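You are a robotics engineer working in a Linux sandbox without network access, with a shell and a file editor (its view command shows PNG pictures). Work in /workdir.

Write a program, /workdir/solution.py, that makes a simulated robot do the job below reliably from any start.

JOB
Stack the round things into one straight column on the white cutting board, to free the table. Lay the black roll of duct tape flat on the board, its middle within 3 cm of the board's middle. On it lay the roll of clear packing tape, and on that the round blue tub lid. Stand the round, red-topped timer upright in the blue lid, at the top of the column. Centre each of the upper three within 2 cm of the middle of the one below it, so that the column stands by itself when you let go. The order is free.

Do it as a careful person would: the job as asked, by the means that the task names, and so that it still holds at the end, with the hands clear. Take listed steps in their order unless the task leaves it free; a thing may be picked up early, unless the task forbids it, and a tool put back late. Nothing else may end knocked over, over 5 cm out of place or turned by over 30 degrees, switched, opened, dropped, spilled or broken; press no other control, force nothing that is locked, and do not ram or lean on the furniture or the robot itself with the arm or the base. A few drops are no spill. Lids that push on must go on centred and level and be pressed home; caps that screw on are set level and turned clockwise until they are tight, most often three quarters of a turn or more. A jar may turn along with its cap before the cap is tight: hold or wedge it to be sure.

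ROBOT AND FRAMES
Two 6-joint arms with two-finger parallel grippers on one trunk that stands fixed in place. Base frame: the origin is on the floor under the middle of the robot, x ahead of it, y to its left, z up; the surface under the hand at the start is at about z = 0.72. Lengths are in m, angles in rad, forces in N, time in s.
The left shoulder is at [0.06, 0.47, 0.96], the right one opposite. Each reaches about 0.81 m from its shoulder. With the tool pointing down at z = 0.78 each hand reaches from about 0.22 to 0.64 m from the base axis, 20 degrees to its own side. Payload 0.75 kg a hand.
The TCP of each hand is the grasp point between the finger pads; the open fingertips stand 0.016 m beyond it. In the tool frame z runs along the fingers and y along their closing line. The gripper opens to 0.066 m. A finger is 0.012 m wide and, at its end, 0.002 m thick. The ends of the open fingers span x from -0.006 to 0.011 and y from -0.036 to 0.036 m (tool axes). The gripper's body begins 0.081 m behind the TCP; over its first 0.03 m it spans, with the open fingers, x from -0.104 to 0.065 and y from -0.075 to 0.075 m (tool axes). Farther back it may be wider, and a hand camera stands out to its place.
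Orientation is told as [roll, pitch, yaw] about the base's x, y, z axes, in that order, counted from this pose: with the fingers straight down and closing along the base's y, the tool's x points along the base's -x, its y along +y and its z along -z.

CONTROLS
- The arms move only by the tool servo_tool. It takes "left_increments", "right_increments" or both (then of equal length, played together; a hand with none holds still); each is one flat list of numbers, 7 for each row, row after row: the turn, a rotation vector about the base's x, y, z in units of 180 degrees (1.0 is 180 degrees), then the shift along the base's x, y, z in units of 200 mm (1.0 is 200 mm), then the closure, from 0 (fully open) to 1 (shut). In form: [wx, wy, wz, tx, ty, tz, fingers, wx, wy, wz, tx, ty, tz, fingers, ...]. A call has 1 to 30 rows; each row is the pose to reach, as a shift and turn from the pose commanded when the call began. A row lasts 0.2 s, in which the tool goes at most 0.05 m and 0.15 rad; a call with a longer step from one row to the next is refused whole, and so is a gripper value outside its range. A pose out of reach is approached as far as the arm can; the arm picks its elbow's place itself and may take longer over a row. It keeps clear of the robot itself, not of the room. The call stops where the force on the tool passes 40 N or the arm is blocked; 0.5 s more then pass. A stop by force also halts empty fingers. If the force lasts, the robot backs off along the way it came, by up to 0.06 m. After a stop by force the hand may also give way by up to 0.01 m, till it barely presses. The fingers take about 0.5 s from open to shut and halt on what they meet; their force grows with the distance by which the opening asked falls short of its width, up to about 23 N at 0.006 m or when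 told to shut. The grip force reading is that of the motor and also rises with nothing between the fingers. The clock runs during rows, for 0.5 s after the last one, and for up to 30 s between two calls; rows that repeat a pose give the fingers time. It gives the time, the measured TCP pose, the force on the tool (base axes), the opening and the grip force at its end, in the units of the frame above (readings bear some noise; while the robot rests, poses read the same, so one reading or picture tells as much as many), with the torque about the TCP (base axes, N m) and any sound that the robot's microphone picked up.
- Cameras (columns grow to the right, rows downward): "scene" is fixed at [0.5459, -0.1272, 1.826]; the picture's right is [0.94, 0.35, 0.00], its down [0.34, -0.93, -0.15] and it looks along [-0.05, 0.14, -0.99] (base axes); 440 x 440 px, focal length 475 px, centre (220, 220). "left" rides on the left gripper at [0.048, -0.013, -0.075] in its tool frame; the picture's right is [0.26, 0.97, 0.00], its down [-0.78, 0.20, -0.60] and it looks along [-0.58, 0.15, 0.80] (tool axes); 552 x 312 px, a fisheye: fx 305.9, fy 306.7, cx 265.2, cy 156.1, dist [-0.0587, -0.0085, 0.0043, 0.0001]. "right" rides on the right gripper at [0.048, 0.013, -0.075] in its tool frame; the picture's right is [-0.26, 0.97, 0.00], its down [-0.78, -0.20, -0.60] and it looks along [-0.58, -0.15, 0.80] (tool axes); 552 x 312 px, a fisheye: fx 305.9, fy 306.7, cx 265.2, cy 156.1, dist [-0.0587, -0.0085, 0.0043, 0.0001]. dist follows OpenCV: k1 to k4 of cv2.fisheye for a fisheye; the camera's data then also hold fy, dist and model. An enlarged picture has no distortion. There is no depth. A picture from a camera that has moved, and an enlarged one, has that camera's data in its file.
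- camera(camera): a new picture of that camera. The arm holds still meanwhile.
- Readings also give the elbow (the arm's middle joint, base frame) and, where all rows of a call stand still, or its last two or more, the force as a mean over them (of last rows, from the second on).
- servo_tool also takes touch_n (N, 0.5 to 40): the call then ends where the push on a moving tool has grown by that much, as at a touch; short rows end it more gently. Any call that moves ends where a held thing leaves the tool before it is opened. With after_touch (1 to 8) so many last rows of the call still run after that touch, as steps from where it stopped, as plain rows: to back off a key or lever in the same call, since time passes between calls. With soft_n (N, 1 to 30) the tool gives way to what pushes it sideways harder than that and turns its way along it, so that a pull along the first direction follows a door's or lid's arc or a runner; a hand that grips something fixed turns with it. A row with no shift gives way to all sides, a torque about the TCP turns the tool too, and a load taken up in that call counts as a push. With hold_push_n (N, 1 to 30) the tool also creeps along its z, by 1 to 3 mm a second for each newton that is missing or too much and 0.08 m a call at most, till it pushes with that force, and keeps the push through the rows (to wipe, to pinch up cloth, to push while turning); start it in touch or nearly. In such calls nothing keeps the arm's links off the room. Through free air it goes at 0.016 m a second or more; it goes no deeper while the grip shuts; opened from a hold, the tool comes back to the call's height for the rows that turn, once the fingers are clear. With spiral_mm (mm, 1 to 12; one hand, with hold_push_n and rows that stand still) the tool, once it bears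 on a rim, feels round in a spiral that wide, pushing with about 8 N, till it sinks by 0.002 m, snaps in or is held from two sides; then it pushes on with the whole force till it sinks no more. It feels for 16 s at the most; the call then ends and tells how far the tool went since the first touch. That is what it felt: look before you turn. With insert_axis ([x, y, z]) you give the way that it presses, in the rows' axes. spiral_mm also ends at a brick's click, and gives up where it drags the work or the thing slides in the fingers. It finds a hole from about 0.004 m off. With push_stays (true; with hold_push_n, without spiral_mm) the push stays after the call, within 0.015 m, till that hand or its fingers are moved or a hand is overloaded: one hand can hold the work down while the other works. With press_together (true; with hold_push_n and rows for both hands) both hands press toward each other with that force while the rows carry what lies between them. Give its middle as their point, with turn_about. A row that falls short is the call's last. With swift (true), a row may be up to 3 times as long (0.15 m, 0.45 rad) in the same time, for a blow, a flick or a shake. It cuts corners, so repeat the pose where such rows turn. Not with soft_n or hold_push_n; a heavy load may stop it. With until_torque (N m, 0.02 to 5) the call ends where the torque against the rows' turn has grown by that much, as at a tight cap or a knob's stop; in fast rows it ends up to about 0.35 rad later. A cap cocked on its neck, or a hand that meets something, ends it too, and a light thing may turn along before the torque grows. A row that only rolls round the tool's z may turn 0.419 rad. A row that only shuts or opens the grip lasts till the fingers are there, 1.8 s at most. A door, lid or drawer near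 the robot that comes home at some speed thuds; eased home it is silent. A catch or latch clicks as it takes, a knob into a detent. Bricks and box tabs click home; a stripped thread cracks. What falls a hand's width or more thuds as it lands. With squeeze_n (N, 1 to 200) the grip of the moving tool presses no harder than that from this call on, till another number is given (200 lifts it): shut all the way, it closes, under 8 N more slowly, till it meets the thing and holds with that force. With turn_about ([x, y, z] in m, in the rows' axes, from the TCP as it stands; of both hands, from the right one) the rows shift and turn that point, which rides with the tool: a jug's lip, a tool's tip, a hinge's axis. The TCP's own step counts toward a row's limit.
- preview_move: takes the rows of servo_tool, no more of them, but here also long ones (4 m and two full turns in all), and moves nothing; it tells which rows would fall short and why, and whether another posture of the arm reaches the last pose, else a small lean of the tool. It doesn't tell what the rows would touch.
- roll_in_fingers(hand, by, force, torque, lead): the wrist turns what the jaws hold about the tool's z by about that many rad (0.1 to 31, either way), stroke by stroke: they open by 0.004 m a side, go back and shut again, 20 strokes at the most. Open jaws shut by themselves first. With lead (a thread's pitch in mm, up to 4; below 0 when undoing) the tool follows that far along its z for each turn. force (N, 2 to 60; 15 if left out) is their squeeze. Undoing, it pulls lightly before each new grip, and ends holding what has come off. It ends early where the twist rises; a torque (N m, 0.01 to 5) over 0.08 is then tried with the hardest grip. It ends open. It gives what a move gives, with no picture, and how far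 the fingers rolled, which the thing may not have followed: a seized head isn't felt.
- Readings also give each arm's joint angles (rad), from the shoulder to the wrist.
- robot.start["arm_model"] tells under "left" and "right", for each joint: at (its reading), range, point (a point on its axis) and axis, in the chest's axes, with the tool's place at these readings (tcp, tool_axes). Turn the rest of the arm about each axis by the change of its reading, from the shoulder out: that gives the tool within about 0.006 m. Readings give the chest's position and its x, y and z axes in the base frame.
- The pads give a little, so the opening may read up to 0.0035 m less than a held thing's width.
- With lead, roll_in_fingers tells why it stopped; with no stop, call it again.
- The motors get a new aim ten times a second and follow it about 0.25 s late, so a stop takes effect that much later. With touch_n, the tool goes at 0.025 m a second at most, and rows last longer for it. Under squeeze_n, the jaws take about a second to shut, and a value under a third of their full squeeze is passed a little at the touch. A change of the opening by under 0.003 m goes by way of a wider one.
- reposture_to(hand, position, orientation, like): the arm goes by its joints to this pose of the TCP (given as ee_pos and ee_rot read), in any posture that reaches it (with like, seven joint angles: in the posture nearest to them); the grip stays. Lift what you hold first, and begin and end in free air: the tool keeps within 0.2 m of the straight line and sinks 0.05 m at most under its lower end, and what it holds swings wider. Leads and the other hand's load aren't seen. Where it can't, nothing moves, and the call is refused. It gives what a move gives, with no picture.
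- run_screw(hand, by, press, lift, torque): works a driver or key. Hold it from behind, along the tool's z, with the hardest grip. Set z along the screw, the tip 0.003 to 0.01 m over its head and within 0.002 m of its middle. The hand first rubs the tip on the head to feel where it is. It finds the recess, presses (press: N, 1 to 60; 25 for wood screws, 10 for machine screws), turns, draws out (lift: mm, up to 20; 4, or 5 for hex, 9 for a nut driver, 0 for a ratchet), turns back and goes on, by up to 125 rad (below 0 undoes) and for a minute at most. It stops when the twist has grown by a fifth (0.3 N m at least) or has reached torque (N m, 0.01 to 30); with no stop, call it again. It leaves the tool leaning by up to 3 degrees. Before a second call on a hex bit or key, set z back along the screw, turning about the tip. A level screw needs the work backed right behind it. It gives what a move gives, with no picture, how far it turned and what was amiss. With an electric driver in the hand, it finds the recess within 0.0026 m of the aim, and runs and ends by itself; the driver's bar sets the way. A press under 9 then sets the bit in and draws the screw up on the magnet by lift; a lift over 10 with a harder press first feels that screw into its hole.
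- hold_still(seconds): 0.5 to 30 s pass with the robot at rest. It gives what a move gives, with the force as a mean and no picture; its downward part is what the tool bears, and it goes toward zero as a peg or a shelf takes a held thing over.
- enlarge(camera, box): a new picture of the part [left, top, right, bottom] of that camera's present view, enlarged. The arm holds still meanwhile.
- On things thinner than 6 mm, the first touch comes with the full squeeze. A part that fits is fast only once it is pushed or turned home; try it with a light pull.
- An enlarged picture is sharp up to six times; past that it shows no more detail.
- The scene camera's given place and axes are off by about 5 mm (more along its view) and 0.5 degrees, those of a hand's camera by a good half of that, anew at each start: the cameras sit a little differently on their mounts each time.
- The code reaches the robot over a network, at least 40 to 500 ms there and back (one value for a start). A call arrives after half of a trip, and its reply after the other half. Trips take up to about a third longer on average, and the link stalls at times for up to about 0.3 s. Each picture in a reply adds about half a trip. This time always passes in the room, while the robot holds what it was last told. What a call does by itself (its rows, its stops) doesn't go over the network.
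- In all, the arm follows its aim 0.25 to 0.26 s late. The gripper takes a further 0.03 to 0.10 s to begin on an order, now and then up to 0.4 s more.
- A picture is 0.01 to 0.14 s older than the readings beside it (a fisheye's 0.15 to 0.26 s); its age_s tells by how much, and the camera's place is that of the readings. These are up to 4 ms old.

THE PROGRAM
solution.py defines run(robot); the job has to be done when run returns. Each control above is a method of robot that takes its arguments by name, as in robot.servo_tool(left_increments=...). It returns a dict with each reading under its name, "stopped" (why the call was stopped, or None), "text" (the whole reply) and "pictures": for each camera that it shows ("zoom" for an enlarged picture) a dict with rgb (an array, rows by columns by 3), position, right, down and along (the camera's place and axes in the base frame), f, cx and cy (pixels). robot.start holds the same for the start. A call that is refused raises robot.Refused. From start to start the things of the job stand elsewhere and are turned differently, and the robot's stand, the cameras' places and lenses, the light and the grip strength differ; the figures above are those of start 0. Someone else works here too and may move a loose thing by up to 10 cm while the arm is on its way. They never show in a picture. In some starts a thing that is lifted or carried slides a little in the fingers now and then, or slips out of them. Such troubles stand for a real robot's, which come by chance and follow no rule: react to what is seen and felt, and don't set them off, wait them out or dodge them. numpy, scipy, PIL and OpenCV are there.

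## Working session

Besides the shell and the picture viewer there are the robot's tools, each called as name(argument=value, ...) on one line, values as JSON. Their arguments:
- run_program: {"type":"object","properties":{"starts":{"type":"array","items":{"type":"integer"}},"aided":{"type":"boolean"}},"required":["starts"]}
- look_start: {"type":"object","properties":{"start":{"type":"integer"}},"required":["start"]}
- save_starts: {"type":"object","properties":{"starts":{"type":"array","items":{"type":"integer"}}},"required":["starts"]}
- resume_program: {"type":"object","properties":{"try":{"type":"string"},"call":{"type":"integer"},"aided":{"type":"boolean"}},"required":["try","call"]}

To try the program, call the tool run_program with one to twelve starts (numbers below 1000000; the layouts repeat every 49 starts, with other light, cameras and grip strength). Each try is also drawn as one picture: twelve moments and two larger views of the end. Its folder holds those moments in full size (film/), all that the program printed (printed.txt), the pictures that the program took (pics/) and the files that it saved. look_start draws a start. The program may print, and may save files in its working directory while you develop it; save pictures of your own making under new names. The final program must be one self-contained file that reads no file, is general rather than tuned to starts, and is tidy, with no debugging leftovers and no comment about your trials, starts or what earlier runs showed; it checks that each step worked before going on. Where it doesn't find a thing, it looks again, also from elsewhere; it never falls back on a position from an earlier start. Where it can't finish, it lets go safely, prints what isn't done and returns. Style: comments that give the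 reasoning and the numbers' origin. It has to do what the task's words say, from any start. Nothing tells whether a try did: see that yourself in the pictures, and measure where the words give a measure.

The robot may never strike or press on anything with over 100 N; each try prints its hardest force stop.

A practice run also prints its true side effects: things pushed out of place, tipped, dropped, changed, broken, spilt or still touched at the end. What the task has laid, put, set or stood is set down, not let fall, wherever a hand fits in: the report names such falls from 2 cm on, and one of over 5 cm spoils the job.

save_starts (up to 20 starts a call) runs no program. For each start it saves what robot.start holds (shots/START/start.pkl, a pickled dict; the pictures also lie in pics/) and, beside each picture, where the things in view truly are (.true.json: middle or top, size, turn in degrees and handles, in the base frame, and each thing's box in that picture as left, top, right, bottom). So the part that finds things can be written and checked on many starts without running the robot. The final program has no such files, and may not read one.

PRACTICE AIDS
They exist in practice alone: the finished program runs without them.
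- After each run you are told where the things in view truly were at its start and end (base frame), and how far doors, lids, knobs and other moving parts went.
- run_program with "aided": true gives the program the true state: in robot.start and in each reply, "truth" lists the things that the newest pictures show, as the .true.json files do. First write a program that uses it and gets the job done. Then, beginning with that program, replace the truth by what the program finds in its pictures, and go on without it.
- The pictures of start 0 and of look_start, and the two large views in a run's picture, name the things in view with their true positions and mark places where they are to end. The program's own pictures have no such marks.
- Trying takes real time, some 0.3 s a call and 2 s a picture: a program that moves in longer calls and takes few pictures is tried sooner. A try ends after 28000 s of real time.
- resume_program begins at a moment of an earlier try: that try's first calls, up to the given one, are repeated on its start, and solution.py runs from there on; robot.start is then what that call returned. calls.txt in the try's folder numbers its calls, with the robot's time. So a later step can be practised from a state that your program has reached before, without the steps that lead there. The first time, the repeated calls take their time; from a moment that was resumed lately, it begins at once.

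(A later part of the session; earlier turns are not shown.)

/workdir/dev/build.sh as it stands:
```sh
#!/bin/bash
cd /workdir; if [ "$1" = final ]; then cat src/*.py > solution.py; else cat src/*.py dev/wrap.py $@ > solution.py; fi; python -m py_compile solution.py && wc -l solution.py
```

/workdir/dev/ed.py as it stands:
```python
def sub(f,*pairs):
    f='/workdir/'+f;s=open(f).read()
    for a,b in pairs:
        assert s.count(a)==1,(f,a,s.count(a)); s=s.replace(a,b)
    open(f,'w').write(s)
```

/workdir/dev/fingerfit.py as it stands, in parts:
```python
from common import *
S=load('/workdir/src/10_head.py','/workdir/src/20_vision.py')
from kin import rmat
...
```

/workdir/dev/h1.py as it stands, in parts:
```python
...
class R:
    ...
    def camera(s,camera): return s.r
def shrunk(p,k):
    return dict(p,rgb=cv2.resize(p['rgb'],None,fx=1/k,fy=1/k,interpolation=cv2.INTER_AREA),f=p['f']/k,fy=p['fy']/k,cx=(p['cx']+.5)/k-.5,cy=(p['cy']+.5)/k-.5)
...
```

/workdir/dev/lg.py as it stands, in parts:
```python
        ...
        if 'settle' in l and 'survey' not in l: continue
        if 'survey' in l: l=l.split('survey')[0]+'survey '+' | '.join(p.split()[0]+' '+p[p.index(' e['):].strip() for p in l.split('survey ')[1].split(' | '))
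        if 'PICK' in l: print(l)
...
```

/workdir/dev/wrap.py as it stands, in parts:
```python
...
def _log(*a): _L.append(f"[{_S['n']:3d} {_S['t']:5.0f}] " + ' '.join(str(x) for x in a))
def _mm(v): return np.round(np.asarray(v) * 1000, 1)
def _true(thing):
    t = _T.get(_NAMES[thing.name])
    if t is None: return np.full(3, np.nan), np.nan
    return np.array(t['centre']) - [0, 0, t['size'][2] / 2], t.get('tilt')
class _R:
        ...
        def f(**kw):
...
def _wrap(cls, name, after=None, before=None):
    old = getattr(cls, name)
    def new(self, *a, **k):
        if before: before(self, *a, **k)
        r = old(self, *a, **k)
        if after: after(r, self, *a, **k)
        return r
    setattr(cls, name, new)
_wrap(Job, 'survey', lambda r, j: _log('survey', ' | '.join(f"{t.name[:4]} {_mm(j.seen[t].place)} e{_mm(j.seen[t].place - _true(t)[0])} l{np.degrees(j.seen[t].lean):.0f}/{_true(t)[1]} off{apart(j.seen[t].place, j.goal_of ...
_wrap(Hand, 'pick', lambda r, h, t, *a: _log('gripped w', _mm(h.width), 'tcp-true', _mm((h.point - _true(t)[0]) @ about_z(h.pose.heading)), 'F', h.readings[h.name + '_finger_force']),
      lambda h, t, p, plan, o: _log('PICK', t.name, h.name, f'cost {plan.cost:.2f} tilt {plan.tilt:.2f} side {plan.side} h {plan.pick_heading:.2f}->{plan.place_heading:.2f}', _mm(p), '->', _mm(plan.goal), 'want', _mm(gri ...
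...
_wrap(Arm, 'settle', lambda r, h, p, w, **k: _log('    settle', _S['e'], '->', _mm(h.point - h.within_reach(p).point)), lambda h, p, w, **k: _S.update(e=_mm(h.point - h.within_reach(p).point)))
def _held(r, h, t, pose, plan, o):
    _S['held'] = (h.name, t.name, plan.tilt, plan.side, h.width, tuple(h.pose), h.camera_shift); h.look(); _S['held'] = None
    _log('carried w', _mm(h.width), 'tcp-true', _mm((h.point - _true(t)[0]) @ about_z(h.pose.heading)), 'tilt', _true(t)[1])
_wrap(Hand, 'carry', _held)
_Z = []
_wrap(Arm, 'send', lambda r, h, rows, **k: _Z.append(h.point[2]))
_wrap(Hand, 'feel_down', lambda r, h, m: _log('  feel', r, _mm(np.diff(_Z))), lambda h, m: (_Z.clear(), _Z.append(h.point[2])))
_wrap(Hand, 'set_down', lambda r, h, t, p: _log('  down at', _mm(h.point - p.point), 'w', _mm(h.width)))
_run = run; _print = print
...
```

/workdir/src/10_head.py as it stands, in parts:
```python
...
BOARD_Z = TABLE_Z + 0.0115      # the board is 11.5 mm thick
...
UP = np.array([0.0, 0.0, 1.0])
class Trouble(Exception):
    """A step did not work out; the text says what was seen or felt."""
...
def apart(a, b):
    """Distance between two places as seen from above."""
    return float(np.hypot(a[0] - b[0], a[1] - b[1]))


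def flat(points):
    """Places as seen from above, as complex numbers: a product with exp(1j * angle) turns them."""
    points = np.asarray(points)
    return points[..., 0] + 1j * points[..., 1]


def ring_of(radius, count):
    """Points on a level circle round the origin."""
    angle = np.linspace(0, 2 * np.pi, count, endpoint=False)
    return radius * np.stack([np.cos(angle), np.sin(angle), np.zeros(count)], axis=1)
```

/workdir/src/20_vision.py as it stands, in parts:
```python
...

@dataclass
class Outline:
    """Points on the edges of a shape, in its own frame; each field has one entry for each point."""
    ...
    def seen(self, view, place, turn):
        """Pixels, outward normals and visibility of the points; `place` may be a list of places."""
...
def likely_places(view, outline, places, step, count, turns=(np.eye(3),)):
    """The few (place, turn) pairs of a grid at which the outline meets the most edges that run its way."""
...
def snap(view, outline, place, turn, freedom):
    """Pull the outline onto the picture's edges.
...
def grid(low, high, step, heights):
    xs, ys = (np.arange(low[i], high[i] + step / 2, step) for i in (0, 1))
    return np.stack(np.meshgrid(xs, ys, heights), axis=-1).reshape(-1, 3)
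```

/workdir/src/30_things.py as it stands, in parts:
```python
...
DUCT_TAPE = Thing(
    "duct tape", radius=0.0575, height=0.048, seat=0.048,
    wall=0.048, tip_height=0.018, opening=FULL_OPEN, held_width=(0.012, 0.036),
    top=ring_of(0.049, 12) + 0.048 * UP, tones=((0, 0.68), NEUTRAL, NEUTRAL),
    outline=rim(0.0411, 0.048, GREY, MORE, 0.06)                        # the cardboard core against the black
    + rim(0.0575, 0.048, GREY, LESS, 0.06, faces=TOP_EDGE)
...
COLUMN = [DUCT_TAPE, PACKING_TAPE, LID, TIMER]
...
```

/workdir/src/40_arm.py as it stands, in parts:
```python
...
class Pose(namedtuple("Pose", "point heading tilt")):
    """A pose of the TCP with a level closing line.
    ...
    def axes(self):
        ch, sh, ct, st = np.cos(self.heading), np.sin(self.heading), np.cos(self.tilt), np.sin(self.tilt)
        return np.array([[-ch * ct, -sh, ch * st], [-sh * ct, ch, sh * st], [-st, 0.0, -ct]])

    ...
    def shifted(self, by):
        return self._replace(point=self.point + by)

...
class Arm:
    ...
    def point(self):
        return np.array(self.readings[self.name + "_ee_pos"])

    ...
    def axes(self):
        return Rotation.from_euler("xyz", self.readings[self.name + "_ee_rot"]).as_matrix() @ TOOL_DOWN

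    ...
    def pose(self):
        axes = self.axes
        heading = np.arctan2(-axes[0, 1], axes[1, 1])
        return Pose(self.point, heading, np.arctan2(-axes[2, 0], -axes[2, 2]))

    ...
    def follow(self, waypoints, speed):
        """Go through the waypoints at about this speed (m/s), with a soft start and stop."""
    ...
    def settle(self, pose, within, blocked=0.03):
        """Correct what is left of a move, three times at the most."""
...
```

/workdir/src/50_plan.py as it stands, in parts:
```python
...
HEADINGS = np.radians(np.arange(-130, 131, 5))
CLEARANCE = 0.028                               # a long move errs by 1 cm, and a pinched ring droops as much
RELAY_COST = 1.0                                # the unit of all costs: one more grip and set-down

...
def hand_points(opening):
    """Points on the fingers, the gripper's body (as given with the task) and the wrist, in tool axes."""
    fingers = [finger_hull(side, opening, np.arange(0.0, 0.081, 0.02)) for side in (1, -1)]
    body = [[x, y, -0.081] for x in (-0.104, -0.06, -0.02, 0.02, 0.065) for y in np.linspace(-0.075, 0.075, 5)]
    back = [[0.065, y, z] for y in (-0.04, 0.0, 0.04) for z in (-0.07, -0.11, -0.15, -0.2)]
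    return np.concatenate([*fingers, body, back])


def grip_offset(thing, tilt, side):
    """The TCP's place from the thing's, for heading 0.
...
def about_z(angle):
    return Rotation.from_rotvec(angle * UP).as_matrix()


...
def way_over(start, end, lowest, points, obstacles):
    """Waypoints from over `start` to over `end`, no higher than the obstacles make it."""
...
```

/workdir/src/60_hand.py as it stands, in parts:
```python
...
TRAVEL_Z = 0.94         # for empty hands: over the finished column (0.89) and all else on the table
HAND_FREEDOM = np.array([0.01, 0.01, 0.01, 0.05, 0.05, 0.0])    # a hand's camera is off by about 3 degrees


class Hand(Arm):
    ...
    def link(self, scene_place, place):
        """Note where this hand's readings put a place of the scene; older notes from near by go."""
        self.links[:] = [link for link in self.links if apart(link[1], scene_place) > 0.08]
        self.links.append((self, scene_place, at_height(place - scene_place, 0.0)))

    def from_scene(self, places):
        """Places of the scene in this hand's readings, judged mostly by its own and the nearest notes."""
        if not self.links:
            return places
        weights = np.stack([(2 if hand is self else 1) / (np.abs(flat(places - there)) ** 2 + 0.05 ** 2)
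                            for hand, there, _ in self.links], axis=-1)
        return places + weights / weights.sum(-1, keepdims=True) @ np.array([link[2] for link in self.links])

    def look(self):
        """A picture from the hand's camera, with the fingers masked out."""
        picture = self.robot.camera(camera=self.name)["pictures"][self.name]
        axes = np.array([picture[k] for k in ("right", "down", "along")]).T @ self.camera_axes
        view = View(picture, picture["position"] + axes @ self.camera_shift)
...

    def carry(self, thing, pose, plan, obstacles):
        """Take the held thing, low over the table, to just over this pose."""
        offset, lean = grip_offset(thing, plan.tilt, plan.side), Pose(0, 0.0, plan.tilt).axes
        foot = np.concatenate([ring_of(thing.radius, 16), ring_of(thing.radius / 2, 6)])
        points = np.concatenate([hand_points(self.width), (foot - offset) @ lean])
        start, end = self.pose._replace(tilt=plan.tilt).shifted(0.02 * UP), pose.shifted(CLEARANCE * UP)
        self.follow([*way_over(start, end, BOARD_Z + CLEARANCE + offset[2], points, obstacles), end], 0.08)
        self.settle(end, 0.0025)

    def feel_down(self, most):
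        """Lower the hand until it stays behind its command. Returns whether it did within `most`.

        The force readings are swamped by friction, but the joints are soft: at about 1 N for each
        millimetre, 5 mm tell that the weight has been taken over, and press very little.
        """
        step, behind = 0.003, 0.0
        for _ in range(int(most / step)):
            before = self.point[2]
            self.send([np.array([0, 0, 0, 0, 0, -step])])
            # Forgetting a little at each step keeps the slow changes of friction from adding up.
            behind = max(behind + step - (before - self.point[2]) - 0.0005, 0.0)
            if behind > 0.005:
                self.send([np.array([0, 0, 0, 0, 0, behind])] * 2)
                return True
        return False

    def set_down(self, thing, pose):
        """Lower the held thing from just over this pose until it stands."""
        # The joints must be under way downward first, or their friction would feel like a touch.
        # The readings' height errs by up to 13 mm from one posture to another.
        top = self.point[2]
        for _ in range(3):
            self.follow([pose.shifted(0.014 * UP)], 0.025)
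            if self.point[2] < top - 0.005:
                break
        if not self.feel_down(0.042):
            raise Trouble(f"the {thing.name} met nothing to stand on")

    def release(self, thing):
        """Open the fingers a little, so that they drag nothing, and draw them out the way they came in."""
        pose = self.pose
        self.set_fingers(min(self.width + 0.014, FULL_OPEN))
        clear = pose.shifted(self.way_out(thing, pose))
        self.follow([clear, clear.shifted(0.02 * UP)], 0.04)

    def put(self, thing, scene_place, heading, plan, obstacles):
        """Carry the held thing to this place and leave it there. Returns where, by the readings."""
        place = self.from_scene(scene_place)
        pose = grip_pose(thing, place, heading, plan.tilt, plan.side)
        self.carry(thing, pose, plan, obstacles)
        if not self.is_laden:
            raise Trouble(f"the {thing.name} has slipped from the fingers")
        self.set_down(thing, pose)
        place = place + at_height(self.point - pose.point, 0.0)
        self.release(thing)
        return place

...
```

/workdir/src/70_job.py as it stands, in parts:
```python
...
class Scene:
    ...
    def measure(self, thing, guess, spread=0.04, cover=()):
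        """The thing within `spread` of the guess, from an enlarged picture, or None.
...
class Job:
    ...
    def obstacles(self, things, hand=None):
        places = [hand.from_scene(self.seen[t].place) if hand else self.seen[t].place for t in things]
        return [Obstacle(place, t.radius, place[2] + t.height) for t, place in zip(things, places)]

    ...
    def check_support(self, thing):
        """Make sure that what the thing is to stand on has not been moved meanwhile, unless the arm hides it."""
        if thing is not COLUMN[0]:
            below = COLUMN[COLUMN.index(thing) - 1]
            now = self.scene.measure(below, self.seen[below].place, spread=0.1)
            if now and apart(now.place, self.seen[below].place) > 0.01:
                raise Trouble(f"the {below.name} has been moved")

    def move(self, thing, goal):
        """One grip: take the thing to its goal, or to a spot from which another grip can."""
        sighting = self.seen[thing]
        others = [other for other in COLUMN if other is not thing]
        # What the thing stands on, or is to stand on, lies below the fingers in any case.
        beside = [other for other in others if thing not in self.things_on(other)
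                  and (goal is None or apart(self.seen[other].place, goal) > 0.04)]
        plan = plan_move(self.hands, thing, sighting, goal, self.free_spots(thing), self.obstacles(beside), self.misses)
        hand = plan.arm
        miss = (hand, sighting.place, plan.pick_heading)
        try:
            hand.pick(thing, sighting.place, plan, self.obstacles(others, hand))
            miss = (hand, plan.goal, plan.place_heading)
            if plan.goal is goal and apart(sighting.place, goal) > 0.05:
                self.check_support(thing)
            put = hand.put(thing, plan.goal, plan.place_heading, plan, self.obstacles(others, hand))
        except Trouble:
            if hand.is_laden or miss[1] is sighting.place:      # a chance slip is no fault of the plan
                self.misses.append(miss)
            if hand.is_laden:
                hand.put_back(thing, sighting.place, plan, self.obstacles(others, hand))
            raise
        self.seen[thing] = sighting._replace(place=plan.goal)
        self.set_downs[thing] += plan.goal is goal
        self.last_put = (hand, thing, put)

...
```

View /tmp/show.png

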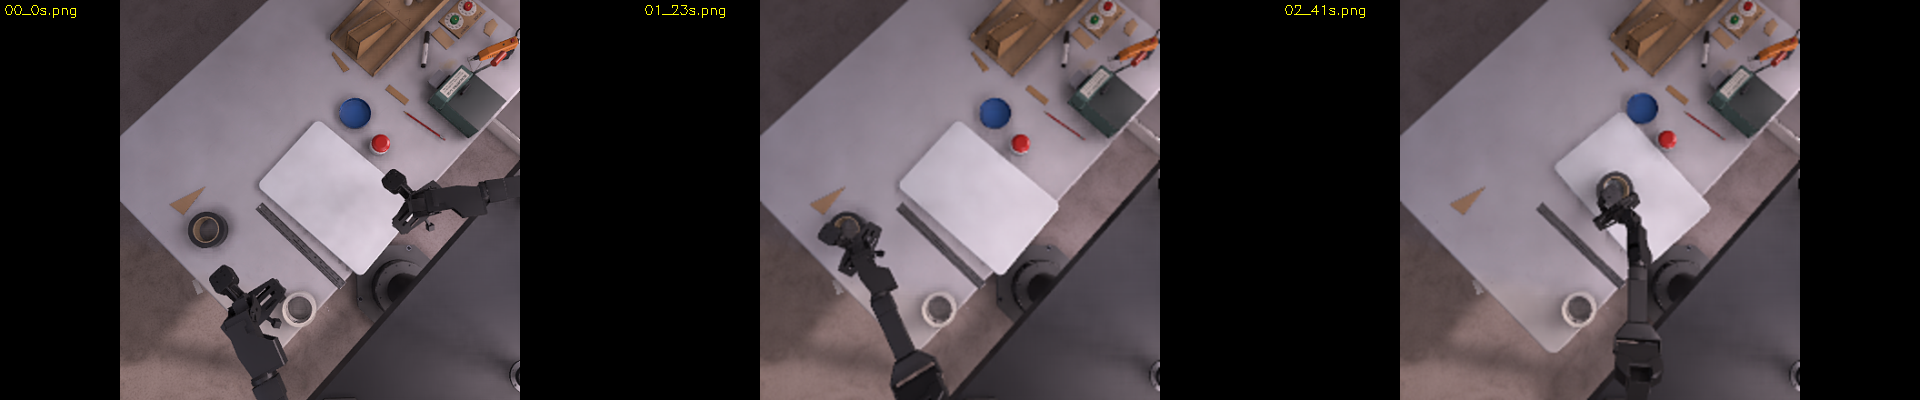

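```bash
cd /workdir/dev && python - <<'E'
from ed import sub
sub('src/50_plan.py',
("""CLEARANCE = 0.028                               # a long move errs by 1 cm, and a pinched ring droops as much
""","""CLEARANCE = 0.036                               # room for a thing to slide in the fingers, yet any fall stays short
"""))
sub('src/60_hand.py',
('''        """Places of the scene in this hand's readings, judged mostly by its own and the nearest notes."""
        if not self.links:
            return places
        weights = np.stack([(2 if hand is self else 1) / (np.abs(flat(places - there)) ** 2 + 0.05 ** 2)
                            for hand, there, _ in self.links], axis=-1)
        return places + weights / weights.sum(-1, keepdims=True) @ np.array([link[2] for link in self.links])

    def look(self):
        """A picture from the hand's camera, with the fingers masked out."""
        picture = self.robot.camera(camera=self.name)["pictures"][self.name]
''','''        """Places of the scene in this hand's readings, judged mostly by the nearest notes.

        The two arms' readings differ by up to 2 cm, so the other's notes only serve for a start.
        """
        links = [link for link in self.links if link[0] is self] or self.links
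        if not links:
            return places
        weights = np.stack([1 / (np.abs(flat(places - there)) ** 2 + 0.05 ** 2) for _, there, _ in links], axis=-1)
        return places + weights / weights.sum(-1, keepdims=True) @ np.array([link[2] for link in links])

    def look(self, shrink=1):
        """A picture from the hand's camera, with the fingers masked out."""
        picture = shrunk(self.robot.camera(camera=self.name)["pictures"][self.name], shrink)
'''),
('''        """Note where this hand's readings put a place of the scene; older notes from near by go."""
        self.links[:] = [link for link in self.links if apart(link[1], scene_place) > 0.08]
''','''        """Note where this hand's readings put a place of the scene; its older notes from near by go."""
        self.links[:] = [link for link in self.links if link[0] is not self or apart(link[1], scene_place) > 0.08]
'''))
s=open('/workdir/src/60_hand.py').read()
a=s.index('    def carry('); b=s.index('    def feel_down(')
s=s[:a]+'''    def droop(self, thing, plan, before):
        """How much lower than planned the held thing's foot hangs; as before if the camera can't tell."""
        if not self.is_laden:
            raise Trouble(f"the {thing.name} has slipped from the fingers")
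        level = self.axes @ Pose(0, 0.0, plan.tilt).axes.T
        planned = self.point - level @ grip_offset(thing, plan.tilt, plan.side)
        # Between the flat pads it can only slide and swing in their plane.
        slides = grid([-0.015, 0], [0.021, 0], 0.003, np.arange(thing.tip_height - thing.height, 0.007, 0.003))
        swings = [level @ Rotation.from_rotvec([0, angle, 0]).as_matrix() for angle in np.linspace(-0.45, 0.45, 7)]
        view = self.look(shrink=2)      # so near, edges are twice as wide as the fit expects
        fits = [snap(view, thing.outline, *start, HELD_FREEDOM)
                for start in likely_places(view, thing.outline, planned + slides @ level.T, 0.003, 4, swings)]
        fit = max((f for f in fits if f.support > 0.75 and f.in_view > 0.15), key=lambda f: f.matches, default=None)
        if fit is None:
            return before
        return max(planned[2] - (fit.place + ring_of(thing.radius, 16) @ fit.turn.T)[:, 2].min(), 0.0)

    def carry(self, thing, pose, plan, obstacles, check):
        """Take the held thing, low over the table, to just over this pose. Returns its droop.

        The hand stops to see how the thing hangs when it is up, before it passes over what it is
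        to stand on, and over that. At the last two stops, `check` may object to going on.
        """
        offset, lean = grip_offset(thing, plan.tilt, plan.side), Pose(0, 0.0, plan.tilt).axes
        foot = np.concatenate([ring_of(thing.radius, 16), ring_of(thing.radius / 2, 6)])
        points = np.concatenate([hand_points(self.width), (foot - offset) @ lean])
        start, end = self.pose._replace(tilt=plan.tilt).shifted(0.03 * UP), pose.shifted(CLEARANCE * UP)
        way = [*way_over(start, end, BOARD_Z + CLEARANCE + offset[2], points, obstacles), end]
        middles = [p.point - about_z(p.heading) @ offset for p in way]
        near = sum(apart(middle, middles[-1]) > thing.radius + DUCT_TAPE.radius + 0.015 for middle in middles)
        self.follow(way[:1], 0.06)
        droop = self.droop(thing, plan, 0.01)       # pinched rings mostly droop by about that much
        for leg in (way[:near], way[max(near - 1, 0):]) if near > 1 else (way,):
            self.follow([p.shifted(droop * UP) for p in leg], 0.1)
            self.settle(leg[-1].shifted(droop * UP), 0.004)
            check()
            droop = self.droop(thing, plan, droop)
        return droop

'''+s[b:]
a=s.index('    def set_down('); b=s.index('    def release(')
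s=s[:a]+'''    def set_down(self, thing, pose, droop):
        """Lower the held thing from just over this pose until it stands."""
        # The joints must be under way downward first, or their friction would feel like a touch.
        # The readings' height errs by up to 13 mm from one posture to another.
        top, low = self.point[2], pose.shifted((droop + 0.014) * UP)
        for _ in range(3):
            self.follow([low], 0.025)
            if self.point[2] < top - 0.005 or low.point[2] > top - 0.01:
                break
        if not self.feel_down(droop + 0.042):
            raise Trouble(f"the {thing.name} met nothing to stand on")

'''+s[b:]
open('/workdir/src/60_hand.py','w').write(s)
sub('src/60_hand.py',
('''    def put(self, thing, scene_place, heading, plan, obstacles):''','''    def put(self, thing, scene_place, heading, plan, obstacles, check=lambda: None):'''),
('''        self.carry(thing, pose, plan, obstacles)
        if not self.is_laden:
            raise Trouble(f"the {thing.name} has slipped from the fingers")
        self.set_down(thing, pose)
''','''        self.set_down(thing, pose, self.carry(thing, pose, plan, obstacles, check))
'''),
('''    # a hand's camera is off by about 3 degrees
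''','''    # a hand's camera is off by about 3 degrees
HELD_FREEDOM = np.array([0.004, 0.004, 0.004, 0.08, 0.08, 0.0])     # about a step of the search for a held thing
'''))
sub('src/20_vision.py',
('''@dataclass
class Outline:''','''def shrunk(picture, by):
    """A hand camera's picture with so many times fewer pixels each way."""
    rgb = cv2.resize(picture["rgb"], None, fx=1 / by, fy=1 / by, interpolation=cv2.INTER_AREA)
    return dict(picture, rgb=rgb, f=picture["f"] / by, fy=picture["fy"] / by,
                cx=(picture["cx"] + 0.5) / by - 0.5, cy=(picture["cy"] + 0.5) / by - 0.5)


@dataclass
class Outline:'''))
sub('src/70_job.py',
('''        if thing is not COLUMN[0]:
            below = COLUMN[COLUMN.index(thing) - 1]
            now = self.scene.measure(below, self.seen[below].place, spread=0.1)
            if now and apart(now.place, self.seen[below].place) > 0.01:
                raise Trouble(f"the {below.name} has been moved")
''','''        below = COLUMN[COLUMN.index(thing) - 1]
        now = self.scene.measure(below, self.seen[below].place, spread=0.1)
        if now and apart(now.place, self.seen[below].place) > 0.02:
            self.seen[below] = now
            raise Trouble(f"the {below.name} has been moved")
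'''),
('''            if plan.goal is goal and apart(sighting.place, goal) > 0.05:
                self.check_support(thing)
            put = hand.put(thing, plan.goal, plan.place_heading, plan, self.obstacles(others, hand))
''','''            stacking = plan.goal is goal and thing is not COLUMN[0]
            put = hand.put(thing, plan.goal, plan.place_heading, plan, self.obstacles(others, hand),
                           lambda: stacking and self.check_support(thing))
'''))
sub('dev/wrap.py',
('''def _held(r, h, t, pose, plan, o):
    _S['held'] = (h.name, t.name, plan.tilt, plan.side, h.width, tuple(h.pose), h.camera_shift); h.look(); _S['held'] = None
    _log('carried w', _mm(h.width), 'tcp-true', _mm((h.point - _true(t)[0]) @ about_z(h.pose.heading)), 'tilt', _true(t)[1])
_wrap(Hand, 'carry', _held)
''','''def _held(r, h, t, plan, before):
    _S['held'] = None
    _log('  droop', _mm(r), '(kept)' if r is before else '', 'w', _mm(h.width), 'tcp-true', _mm((h.point - _true(t)[0]) @ about_z(h.pose.heading)), 'tilt', _true(t)[1])
_wrap(Hand, 'droop', _held, lambda h, t, plan, b: _S.update(held=(h.name, t.name, plan.tilt, plan.side, h.width, tuple(h.pose), h.camera_shift)))
'''),
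("lambda r, h, t, p: _log('  down at'","lambda r, h, t, p, d: _log('  down at'"),
("for t in COLUMN)))\n_wrap(Hand, 'pick'","for t in COLUMN), '| board', _mm(_T['cutting board']['centre'][:2]) if _T else ''))\n_wrap(Hand, 'pick'"))
sub('dev/lg.py',("p.split()[0]+' '+p[p.index(' e['):].strip()","(p.split()[0]+' '+p[p.index(' e['):].strip() if ' e[' in p else p)"))
E
cd /workdir; dev/build.sh
```

```text
1244 solution.py
```

```bash
cd /workdir/dev && python - <<'E'
from ed import sub
sub('src/60_hand.py',
('''        # The joints must be under way downward first, or their friction would feel like a touch.
        # The readings' height errs by up to 13 mm from one posture to another.
        top, low = self.point[2], pose.shifted((droop + 0.014) * UP)
        for _ in range(3):
            self.follow([low], 0.025)
            if self.point[2] < top - 0.005 or low.point[2] > top - 0.01:
                break
''','''        # The readings' height errs by up to 13 mm from one posture to another.
        low = pose.shifted((droop + 0.014) * UP)
        # The joints must be under way downward first, or their friction would feel like a touch.
        if self.point[2] < low.point[2] + 0.012:
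            self.follow([low.shifted(0.02 * UP)], 0.04)
        top = self.point[2]
        for _ in range(3):
            self.follow([low], 0.025)
            if self.point[2] < top - 0.005:
                break
'''))
E
cd /workdir; dev/build.sh
```

```text
1247 solution.py
```

run_program(starts=[6,9,5,7,8,10,11,14], aided=true)

```text
start 6: the program ran to its end; ended at 229 s after 157 calls; force stops 0; side effects: none; picture: runs/010_start6/film.png
truly, at the start (base frame, m): duct tape middle [0.596, 0.325, 0.744], turned 106.0 degrees; cutting board top [0.549, -0.001, 0.731], turned -85.0 degrees; packing tape roll middle [0.428, 0.37, 0.744], turned 68.0 degrees; tub lid middle [0.678, -0.274, 0.729], turned 98.0 degrees; kitchen timer middle [0.469, -0.231, 0.737], turned 73.0 degrees; loose tape end middle [0.369, 0.331, 0.744], turned to 0.0 degrees (shut -12.0, open 100.0); timer dial middle [0.469, -0.231, 0.768], turned to 0.0 degrees (shut 0.0, open 355.0); cutting board middle [0.549, -0.001, 0.726], turned -85.0 degrees; steel ruler middle [0.501, 0.208, 0.721], turned -180.0 degrees
truly, at the end (base frame, m): duct tape middle [0.555, -0.012, 0.755], turned 136.0 degrees; cutting board top [0.549, -0.001, 0.731], turned -85.0 degrees; packing tape roll middle [0.553, -0.018, 0.803], turned -38.0 degrees; tub lid middle [0.556, -0.013, 0.836], turned 93.0 degrees; kitchen timer middle [0.551, -0.013, 0.849], turned 138.0 degrees; tape machine lever middle [0.418, -0.645, 0.833], turned to -0.0 degrees (shut 0.0, open 65.0); glue gun switch middle [0.411, -0.778, 0.83], slid to 0.0 (shut 0.0, open 0.007); glue stick in the gun middle [0.383, -0.827, 0.825], slid to 0.0 (shut 0.0, open 0.055); tape machine cover middle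 [0.363, -0.555, 0.799], turned to -0.0 degrees (shut 0.0, open 105.0); hot glue gun middle [0.428, -0.75, 0.774], turned 60.0 degrees; glue gun trigger middle [0.422, -0.76, 0.763], turned to -0.0 degrees (shut 0.0, open 20.0); tape machine middle [0.408, -0.555, 0.76], turned -90.0 degrees; hot glue gun plug middle [0.41, -1.028, 0.86], turned 180.0 degrees; hot glue gun cord middle [0.407, -0.95, 0.744]; five-cornered cardboard offcut middle [0.505, -0.866, 0.722], turned -78.0 degrees; pencil middle [0.43, -0.415, 0.724], turned 7.0 degrees
truly, parts that move: loose tape end turns from -12 (shut) to 100 (open) degrees: 0 at the start, 0 to 2.1 on the way, 1.7 at the end; timer dial turns from 0 (shut) to 355 (open) degrees: 0 at the start, 0 to 0 on the way, 0 at the end; tape machine lever turns from 0 (shut) to 65 (open) degrees: -0 at the start, -0 to -0 on the way, -0 at the end; glue gun switch slides from 0 (shut) to 7 (open) mm: 0 at the start, 0 to 0 on the way, 0 at the end; glue stick in the gun slides from 0 (shut) to 55 (open) mm: 0 at the start, 0 to 0 on the way, 0 at the end; tape machine cover turns from 0 (shut) to 105 (open) degrees: -0 at the start, -0 to -0 on the way, -0 at the end; glue gun trigger turns from 0 (shut) to 20 (open) degrees: -0 at the start, -0 to -0 on the way, -0 at the end; bend of the front tape strip turns from 0 (shut) to 100 (open) degrees: -0.2 at the start, -0.2 to -0.2 on the way, -0.2 at the end
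The column stands.

start 9: the program ran to its end; ended at 287 s after 187 calls; force stops 0; side effects: none; picture: runs/010_start9/film.png
truly, at the start (base frame, m): duct tape middle [0.754, 0.347, 0.744], turned -147.0 degrees; cutting board top [0.529, -0.029, 0.731], turned -88.0 degrees; packing tape roll middle [0.37, 0.319, 0.744], turned 87.0 degrees; tub lid middle [0.683, -0.277, 0.729], turned -162.0 degrees; kitchen timer middle [0.544, -0.245, 0.737], turned 94.0 degrees; cutting board middle [0.529, -0.029, 0.726], turned -88.0 degrees; timer dial middle [0.544, -0.245, 0.768], turned to 0.0 degrees (shut 0.0, open 355.0); loose tape end middle [0.326, 0.263, 0.744], turned to 0.0 degrees (shut -12.0, open 100.0); steel ruler middle [0.506, 0.178, 0.721], turned -180.0 degrees; pencil middle [0.48, -0.415, 0.724], turned 7.0 degrees
truly, at the end (base frame, m): duct tape middle [0.544, -0.033, 0.755], turned -155.0 degrees; cutting board top [0.529, -0.029, 0.731], turned -88.0 degrees; packing tape roll middle [0.55, -0.028, 0.803], turned 23.0 degrees; tub lid middle [0.552, -0.031, 0.836], turned -155.0 degrees; kitchen timer middle [0.552, -0.031, 0.849], turned 68.0 degrees; tape machine lever middle [0.468, -0.645, 0.833], turned to -0.0 degrees (shut 0.0, open 65.0); glue gun switch middle [0.461, -0.778, 0.83], slid to 0.0 (shut 0.0, open 0.007); glue stick in the gun middle [0.433, -0.827, 0.825], slid to 0.0 (shut 0.0, open 0.055); tape machine cover middle [0.413, -0.555, 0.799], turned to -0.0 degrees (shut 0.0, open 105.0); hot glue gun middle [0.478, -0.75, 0.774], turned 60.0 degrees; glue gun trigger middle [0.472, -0.76, 0.763], turned to -0.0 degrees (shut 0.0, open 20.0); tape machine middle [0.458, -0.555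, 0.76], turned -90.0 degrees; hot glue gun plug middle [0.46, -1.028, 0.86], turned 180.0 degrees; hot glue gun cord middle [0.457, -0.95, 0.744]; five-cornered cardboard offcut middle [0.555, -0.866, 0.722], turned -78.0 degrees; pencil middle [0.48, -0.415, 0.724], turned 7.0 degrees
truly, parts that move: timer dial turns from 0 (shut) to 355 (open) degrees: 0 at the start, 0 to 0 on the way, 0 at the end; loose tape end turns from -12 (shut) to 100 (open) degrees: 0 at the start, -0.5 to 1.9 on the way, 1.9 at the end; tape machine lever turns from 0 (shut) to 65 (open) degrees: -0 at the start, -0 to -0 on the way, -0 at the end; glue gun switch slides from 0 (shut) to 7 (open) mm: 0 at the start, 0 to 0 on the way, 0 at the end; glue stick in the gun slides from 0 (shut) to 55 (open) mm: 0 at the start, 0 to 0 on the way, 0 at the end; tape machine cover turns from 0 (shut) to 105 (open) degrees: -0 at the start, -0 to -0 on the way, -0 at the end; end of the front tape strip turns from 0 (shut) to 150 (open) degrees: -0.1 at the start, -0.1 to -0.1 on the way, -0.1 at the end; end of the middle tape strip turns from 0 (shut) to 150 (open) degrees: -24 at the start, -24 to -24 on the way, -24 at the end
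The column stands.

start 5: the program ran to its end; ended at 242 s after 154 calls; force stops 0; side effects: none; picture: runs/010_start5/film.png
truly, at the start (base frame, m): duct tape middle [0.686, 0.256, 0.744], turned -162.0 degrees; cutting board top [0.512, -0.03, 0.731], turned -89.0 degrees; packing tape roll middle [0.358, 0.31, 0.744], turned 24.0 degrees; tub lid middle [0.684, -0.307, 0.729], turned 177.0 degrees; kitchen timer middle [0.514, -0.319, 0.737], turned 87.0 degrees; cutting board middle [0.512, -0.03, 0.726], turned -89.0 degrees; steel ruler middle [0.425, 0.158, 0.721], turned -179.0 degrees; timer dial middle [0.514, -0.319, 0.768], turned to 0.0 degrees (shut 0.0, open 355.0)
truly, at the end (base frame, m): duct tape middle [0.515, -0.027, 0.755], turned -172.0 degrees; packing tape roll middle [0.517, -0.03, 0.803], turned 96.0 degrees; tub lid middle [0.529, -0.025, 0.836], turned -150.0 degrees; kitchen timer middle [0.523, -0.028, 0.849], turned 72.0 degrees; tape machine lever middle [0.418, -0.695, 0.833], turned to -0.0 degrees (shut 0.0, open 65.0); tape machine cover middle [0.363, -0.605, 0.799], turned to -0.0 degrees (shut 0.0, open 105.0); glue gun switch middle [0.412, -0.828, 0.83], slid to 0.0 (shut 0.0, open 0.007); glue stick in the gun middle [0.383, -0.877, 0.825], slid to 0.0 (shut 0.0, open 0.055); hot glue gun middle [0.428, -0.8, 0.774], turned 60.0 degrees; tape machine middle [0.408, -0.605, 0.76], turned -90.0 degrees; glue gun trigger middle [0.422, -0.81, 0.763], turned to -0.0 degrees (shut 0.0, open 20.0); pencil middle [0.43, -0.465, 0.724], turned 7.0 degrees; hot glue gun plug middle [0.41, -1.078, 0.86], turned -180.0 degrees; hot glue gun cord middle [0.407, -1.0, 0.744]; five-cornered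 cardboard offcut middle [0.505, -0.916, 0.722], turned -78.0 degrees; cardboard patch middle [0.6, -0.762, 0.722], turned -5.0 degrees
truly, parts that move: timer dial turns from 0 (shut) to 355 (open) degrees: 0 at the start, 0 to 0 on the way, 0 at the end; tape machine lever turns from 0 (shut) to 65 (open) degrees: -0 at the start, -0 to -0 on the way, -0 at the end; tape machine cover turns from 0 (shut) to 105 (open) degrees: -0 at the start, -0 to -0 on the way, -0 at the end; glue gun switch slides from 0 (shut) to 7 (open) mm: 0 at the start, 0 to 0 on the way, 0 at the end; glue stick in the gun slides from 0 (shut) to 55 (open) mm: 0 at the start, 0 to 0 on the way, 0 at the end; glue gun trigger turns from 0 (shut) to 20 (open) degrees: -0 at the start, -0 to -0 on the way, -0 at the end; loose tape end turns from -12 (shut) to 100 (open) degrees: -0 at the start, -2.1 to -0 on the way, -1.9 at the end; bend of the front tape strip turns from 0 (shut) to 100 (open) degrees: -0.2 at the start, -0.2 to -0.2 on the way, -0.2 at the end
The column stands.

start 7: the program ran to its end; ended at 268 s after 164 calls; force stops 0; side effects: none; picture: runs/010_start7/film.png
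truly, at the start (base frame, m): duct tape middle [0.66, 0.324, 0.744], turned -14.0 degrees; cutting board top [0.438, 0.02, 0.731], turned -93.0 degrees; packing tape roll middle [0.446, 0.317, 0.744], turned -115.0 degrees; tub lid middle [0.594, -0.333, 0.729], turned -92.0 degrees; kitchen timer middle [0.468, -0.267, 0.737], turned -137.0 degrees; loose tape end middle [0.508, 0.352, 0.744], turned to 0.0 degrees (shut -12.0, open 100.0); steel ruler middle [0.456, 0.214, 0.721], turned -180.0 degrees; cutting board middle [0.438, 0.02, 0.726], turned -93.0 degrees; timer dial middle [0.468, -0.267, 0.768], turned to 0.0 degrees (shut 0.0, open 355.0)
truly, at the end (base frame, m): duct tape middle [0.439, 0.015, 0.755], turned -42.0 degrees; packing tape roll middle [0.439, 0.012, 0.803], turned -150.0 degrees; tub lid middle [0.44, 0.013, 0.836], turned -69.0 degrees; kitchen timer middle [0.441, 0.017, 0.849], turned -140.0 degrees; tape machine lever middle [0.418, -0.695, 0.833], turned to -0.0 degrees (shut 0.0, open 65.0); tape machine cover middle [0.363, -0.605, 0.799], turned to -0.0 degrees (shut 0.0, open 105.0); glue gun switch middle [0.411, -0.828, 0.83], slid to 0.0 (shut 0.0, open 0.007); glue stick in the gun middle [0.383, -0.877, 0.825], slid to 0.0 (shut 0.0, open 0.055); hot glue gun middle [0.428, -0.8, 0.774], turned 60.0 degrees; tape machine middle [0.408, -0.605, 0.76], turned -90.0 degrees; glue gun trigger middle [0.422, -0.81, 0.763], turned to -0.0 degrees (shut 0.0, open 20.0); pencil middle [0.43, -0.465, 0.724], turned 7.0 degrees; hot glue gun plug middle [0.41, -1.078, 0.86], turned 180.0 degrees; hot glue gun cord middle [0.407, -1.0, 0.744]; five-cornered cardboard offcut middle [0.505, -0.916, 0.722], turned -78.0 degrees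; marker pen middle [0.615, -0.681, 0.729], turned -55.0 degrees
truly, parts that move: loose tape end turns from -12 (shut) to 100 (open) degrees: 0 at the start, -0.9 to 0 on the way, -0.9 at the end; timer dial turns from 0 (shut) to 355 (open) degrees: 0 at the start, 0 to 0 on the way, 0 at the end; tape machine lever turns from 0 (shut) to 65 (open) degrees: -0 at the start, -0 to -0 on the way, -0 at the end; tape machine cover turns from 0 (shut) to 105 (open) degrees: -0 at the start, -0 to -0 on the way, -0 at the end; glue gun switch slides from 0 (shut) to 7 (open) mm: 0 at the start, 0 to 0 on the way, 0 at the end; glue stick in the gun slides from 0 (shut) to 55 (open) mm: 0 at the start, 0 to 0 on the way, 0 at the end; glue gun trigger turns from 0 (shut) to 20 (open) degrees: -0 at the start, -0 to -0 on the way, -0 at the end; end of the front tape strip turns from 0 (shut) to 150 (open) degrees: -0.1 at the start, -0.1 to -0.1 on the way, -0.1 at the end
The column stands.

start 8: the program ran to its end; ended at 258 s after 177 calls; force stops 0; side effects: none; picture: runs/010_start8/film.png
truly, at the start (base frame, m): duct tape middle [0.659, 0.292, 0.744], turned -89.0 degrees; cutting board top [0.479, -0.056, 0.731], turned -88.0 degrees; packing tape roll middle [0.473, 0.236, 0.744], turned 14.0 degrees; tub lid middle [0.614, -0.314, 0.729], turned -79.0 degrees; kitchen timer middle [0.422, -0.325, 0.737], turned 180.0 degrees; loose tape end middle [0.407, 0.262, 0.744], turned to 0.0 degrees (shut -12.0, open 100.0); cutting board middle [0.479, -0.056, 0.726], turned -88.0 degrees; steel ruler middle [0.456, 0.151, 0.721], turned -179.0 degrees; timer dial middle [0.422, -0.325, 0.768], turned to 0.0 degrees (shut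 0.0, open 355.0)
truly, at the end (base frame, m): duct tape middle [0.484, -0.057, 0.755], turned -117.0 degrees; packing tape roll middle [0.484, -0.06, 0.803], turned -36.0 degrees; tub lid middle [0.484, -0.056, 0.836], turned -59.0 degrees; kitchen timer middle [0.486, -0.05, 0.849], turned -161.0 degrees; glue gun switch middle [0.412, -0.778, 0.83], slid to 0.0 (shut 0.0, open 0.007); tape machine lever middle [0.418, -0.645, 0.833], turned to -0.0 degrees (shut 0.0, open 65.0); glue stick in the gun middle [0.383, -0.827, 0.825], slid to 0.0 (shut 0.0, open 0.055); tape machine cover middle [0.363, -0.555, 0.799], turned to -0.0 degrees (shut 0.0, open 105.0); hot glue gun middle [0.428, -0.75, 0.774], turned 60.0 degrees; glue gun trigger middle [0.422, -0.76, 0.763], turned to -0.0 degrees (shut 0.0, open 20.0); tape machine middle [0.408, -0.555, 0.76], turned -90.0 degrees; hot glue gun plug middle [0.41, -1.028, 0.86], turned -180.0 degrees; hot glue gun cord middle [0.407, -0.95, 0.744]; five-cornered cardboard offcut middle [0.505, -0.866, 0.722], turned -78.0 degrees; pencil middle [0.43, -0.415, 0.724], turned 7.0 degrees; cardboard patch middle [0.6, -0.712, 0.722], turned -5.0 degrees
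truly, parts that move: loose tape end turns from -12 (shut) to 100 (open) degrees: 0 at the start, -1.6 to 0 on the way, -1.5 at the end; timer dial turns from 0 (shut) to 355 (open) degrees: 0 at the start, 0 to 0 on the way, 0 at the end; glue gun switch slides from 0 (shut) to 7 (open) mm: 0 at the start, 0 to 0 on the way, 0 at the end; tape machine lever turns from 0 (shut) to 65 (open) degrees: -0 at the start, -0 to -0 on the way, -0 at the end; glue stick in the gun slides from 0 (shut) to 55 (open) mm: 0 at the start, 0 to 0 on the way, 0 at the end; tape machine cover turns from 0 (shut) to 105 (open) degrees: -0 at the start, -0 to -0 on the way, -0 at the end; glue gun trigger turns from 0 (shut) to 20 (open) degrees: -0 at the start, -0 to -0 on the way, -0 at the end; end of the front tape strip turns from 0 (shut) to 150 (open) degrees: -0.1 at the start, -0.1 to -0.1 on the way, -0.1 at the end
Looking again, since the left hand's camera does not show the packing tape where it was.
The column stands.

start 10: the program ran to its end; ended at 322 s after 214 calls; force stops 0; side effects: none; picture: runs/010_start10/film.png
truly, at the start (base frame, m): duct tape middle [0.712, 0.342, 0.744], turned 85.0 degrees; cutting board top [0.512, -0.087, 0.731], turned 89.0 degrees; packing tape roll middle [0.355, 0.252, 0.744], turned -66.0 degrees; tub lid middle [0.554, -0.325, 0.729], turned 100.0 degrees; kitchen timer middle [0.313, -0.32, 0.737], turned -166.0 degrees; cutting board middle [0.512, -0.087, 0.726], turned 89.0 degrees; loose tape end middle [0.369, 0.322, 0.744], turned to -0.0 degrees (shut -12.0, open 100.0); timer dial middle [0.313, -0.32, 0.768], turned to 0.0 degrees (shut 0.0, open 355.0); steel ruler middle [0.456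, 0.152, 0.721], turned -180.0 degrees; tape strip middle [0.594, 0.372, 0.72], turned -110.0 degrees; end of the front tape strip middle [0.604, 0.4, 0.72], turned to -0.1 degrees (shut 0.0, open 150.0)
truly, at the end (base frame, m): duct tape middle [0.515, -0.087, 0.755], turned 20.0 degrees; packing tape roll middle [0.517, -0.084, 0.803], turned -55.0 degrees; tub lid middle [0.516, -0.088, 0.836], turned 133.0 degrees; kitchen timer middle [0.517, -0.083, 0.849], turned 145.0 degrees; tape machine lever middle [0.418, -0.745, 0.833], turned to -0.0 degrees (shut 0.0, open 65.0); tape machine cover middle [0.363, -0.655, 0.799], turned to -0.0 degrees (shut 0.0, open 105.0); glue gun switch middle [0.411, -0.878, 0.83], slid to 0.0 (shut 0.0, open 0.007); tape machine middle [0.408, -0.655, 0.76], turned -90.0 degrees; glue stick in the gun middle [0.383, -0.927, 0.825], slid to 0.0 (shut 0.0, open 0.055); hot glue gun middle [0.428, -0.85, 0.774], turned 60.0 degrees; glue gun trigger middle [0.422, -0.86, 0.763], turned to -0.0 degrees (shut 0.0, open 20.0); pencil middle [0.43, -0.515, 0.724], turned 7.0 degrees; marker pen middle [0.615, -0.731, 0.729], turned -55.0 degrees
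truly, parts that move: loose tape end turns from -12 (shut) to 100 (open) degrees: -0 at the start, -0.2 to 0.1 on the way, -0.2 at the end; timer dial turns from 0 (shut) to 355 (open) degrees: 0 at the start, 0 to 0 on the way, 0 at the end; end of the front tape strip turns from 0 (shut) to 150 (open) degrees: -0.1 at the start, -0.1 to -0.1 on the way, -0.1 at the end; tape machine cover turns from 0 (shut) to 105 (open) degrees: -0 at the start, -0 to -0 on the way, -0 at the end; tape machine lever turns from 0 (shut) to 65 (open) degrees: -0 at the start, -0 to -0 on the way, -0 at the end; glue gun switch slides from 0 (shut) to 7 (open) mm: 0 at the start, 0 to 0 on the way, 0 at the end; glue gun trigger turns from 0 (shut) to 20 (open) degrees: -0 at the start, -0 to -0 on the way, -0 at the end; bend of the middle tape strip turns from 0 (shut) to 100 (open) degrees: -1.9 at the start, -1.9 to -1.9 on the way, -1.9 at the end
The column stands.

start 11: the program ran to its end; ended at 274 s after 153 calls; force stops 0; side effects: none; picture: runs/010_start11/film.png
truly, at the start (base frame, m): duct tape middle [0.735, 0.321, 0.744], turned -94.0 degrees; cutting board top [0.479, -0.029, 0.731], turned -88.0 degrees; packing tape roll middle [0.433, 0.381, 0.744], turned -84.0 degrees; tub lid middle [0.618, -0.282, 0.729], turned -81.0 degrees; kitchen timer middle [0.483, -0.262, 0.737], turned 106.0 degrees; loose tape end middle [0.468, 0.443, 0.744], turned to 0.0 degrees (shut -12.0, open 100.0); steel ruler middle [0.456, 0.178, 0.721], turned -179.0 degrees; cutting board middle [0.479, -0.029, 0.726], turned -88.0 degrees; tape strip middle [0.594, 0.523, 0.72], turned -110.0 degrees; timer dial middle [0.483, -0.262, 0.768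], turned to 0.0 degrees (shut 0.0, open 355.0); pencil middle [0.43, -0.365, 0.724], turned 7.0 degrees
truly, at the end (base frame, m): duct tape middle [0.49, -0.041, 0.755], turned -140.0 degrees; packing tape roll middle [0.491, -0.037, 0.803], turned -37.0 degrees; tub lid middle [0.491, -0.04, 0.836], turned -68.0 degrees; kitchen timer middle [0.491, -0.041, 0.849], turned 128.0 degrees; glue gun switch middle [0.412, -0.728, 0.83], slid to 0.0 (shut 0.0, open 0.007); glue stick in the gun middle [0.383, -0.777, 0.825], slid to 0.0 (shut 0.0, open 0.055); tape machine lever middle [0.418, -0.595, 0.833], turned to -0.0 degrees (shut 0.0, open 65.0); hot glue gun middle [0.428, -0.7, 0.774], turned 60.0 degrees; glue gun trigger middle [0.422, -0.71, 0.763], turned to -0.0 degrees (shut 0.0, open 20.0); tape machine cover middle [0.363, -0.505, 0.799], turned to -0.0 degrees (shut 0.0, open 105.0); hot glue gun plug middle [0.41, -0.978, 0.86], turned -180.0 degrees; tape machine middle [0.408, -0.505, 0.76], turned -90.0 degrees; hot glue gun cord middle [0.407, -0.9, 0.744]; five-cornered cardboard offcut middle [0.505, -0.816, 0.722], turned -78.0 degrees; cardboard patch middle [0.6, -0.662, 0.722], turned -5.0 degrees; guest score wheel middle [0.615, -0.737, 0.732], turned to 0.0 degrees (shut 0.0, open 300.0)
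truly, parts that move: loose tape end turns from -12 (shut) to 100 (open) degrees: 0 at the start, 0 to 0.3 on the way, 0.1 at the end; timer dial turns from 0 (shut) to 355 (open) degrees: 0 at the start, 0 to 0 on the way, 0 at the end; glue stick in the gun slides from 0 (shut) to 55 (open) mm: 0 at the start, 0 to 0 on the way, 0 at the end; tape machine lever turns from 0 (shut) to 65 (open) degrees: -0 at the start, -0 to -0 on the way, -0 at the end; tape machine cover turns from 0 (shut) to 105 (open) degrees: -0 at the start, -0 to -0 on the way, -0 at the end; guest score wheel turns from 0 (shut) to 300 (open) degrees: 0 at the start, 0 to 0 on the way, 0 at the end; end of the front tape strip turns from 0 (shut) to 150 (open) degrees: -0.1 at the start, -0.1 to -0.1 on the way, -0.1 at the end; end of the middle tape strip turns from 0 (shut) to 150 (open) degrees: -24 at the start, -24 to -24 on the way, -24 at the end
The column stands.

start 14: the program ran to its end; ended at 339 s after 236 calls; force stops 0; side effects: none; picture: runs/010_start14/film.png
truly, at the start (base frame, m): duct tape middle [0.548, 0.193, 0.744], turned 20.0 degrees; cutting board top [0.5, -0.139, 0.731], turned 85.0 degrees; packing tape roll middle [0.427, 0.367, 0.744], turned -5.0 degrees; tub lid middle [0.6, -0.387, 0.729], turned -90.0 degrees; kitchen timer middle [0.359, -0.391, 0.737], turned 158.0 degrees; cutting board middle [0.5, -0.139, 0.726], turned 85.0 degrees; timer dial middle [0.359, -0.391, 0.768], turned to 0.0 degrees (shut 0.0, open 355.0); steel ruler middle [0.456, 0.071, 0.721], turned -180.0 degrees; loose tape end middle [0.373, 0.413, 0.744], turned to 0.0 degrees (shut -12.0, open 100.0); pencil middle [0.43, -0.465,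 0.724], turned 7.0 degrees; cardboard strip middle [0.575, -0.485, 0.722], turned 3.0 degrees; tape strip middle [0.594, 0.422, 0.72], turned -110.0 degrees
truly, at the end (base frame, m): duct tape middle [0.509, -0.137, 0.755], turned -34.0 degrees; packing tape roll middle [0.511, -0.136, 0.803], turned -88.0 degrees; tub lid middle [0.508, -0.141, 0.836], turned -98.0 degrees; kitchen timer middle [0.513, -0.135, 0.849], turned 180.0 degrees; tape machine lever middle [0.418, -0.695, 0.833], turned to -0.0 degrees (shut 0.0, open 65.0); tape machine cover middle [0.363, -0.605, 0.799], turned to -0.0 degrees (shut 0.0, open 105.0); glue gun switch middle [0.411, -0.828, 0.83], slid to 0.0 (shut 0.0, open 0.007); glue stick in the gun middle [0.383, -0.877, 0.825], slid to 0.0 (shut 0.0, open 0.055); hot glue gun middle [0.428, -0.8, 0.774], turned 60.0 degrees; tape machine middle [0.408, -0.605, 0.76], turned -90.0 degrees; glue gun trigger middle [0.422, -0.81, 0.763], turned to -0.0 degrees (shut 0.0, open 20.0); pencil middle [0.43, -0.465, 0.724], turned 7.0 degrees; hot glue gun plug middle [0.41, -1.078, 0.86], turned 180.0 degrees; hot glue gun cord middle [0.407, -1.0, 0.744]; five-cornered cardboard offcut middle [0.505, -0.916, 0.722], turned -78.0 degrees; cardboard patch middle [0.6, -0.762, 0.722], turned -5.0 degrees
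truly, parts that move: timer dial turns from 0 (shut) to 355 (open) degrees: 0 at the start, 0 to 0 on the way, 0 at the end; loose tape end turns from -12 (shut) to 100 (open) degrees: 0 at the start, -0.9 to 0 on the way, -0.1 at the end; tape machine lever turns from 0 (shut) to 65 (open) degrees: -0 at the start, -0 to -0 on the way, -0 at the end; tape machine cover turns from 0 (shut) to 105 (open) degrees: -0 at the start, -0 to -0 on the way, -0 at the end; glue gun switch slides from 0 (shut) to 7 (open) mm: 0 at the start, 0 to 0 on the way, 0 at the end; glue stick in the gun slides from 0 (shut) to 55 (open) mm: 0 at the start, 0 to 0 on the way, 0 at the end; glue gun trigger turns from 0 (shut) to 20 (open) degrees: -0 at the start, -0 to -0 on the way, -0 at the end; end of the front tape strip turns from 0 (shut) to 150 (open) degrees: -0.1 at the start, -0.1 to -0.1 on the way, -0.1 at the end
The column stands.
```

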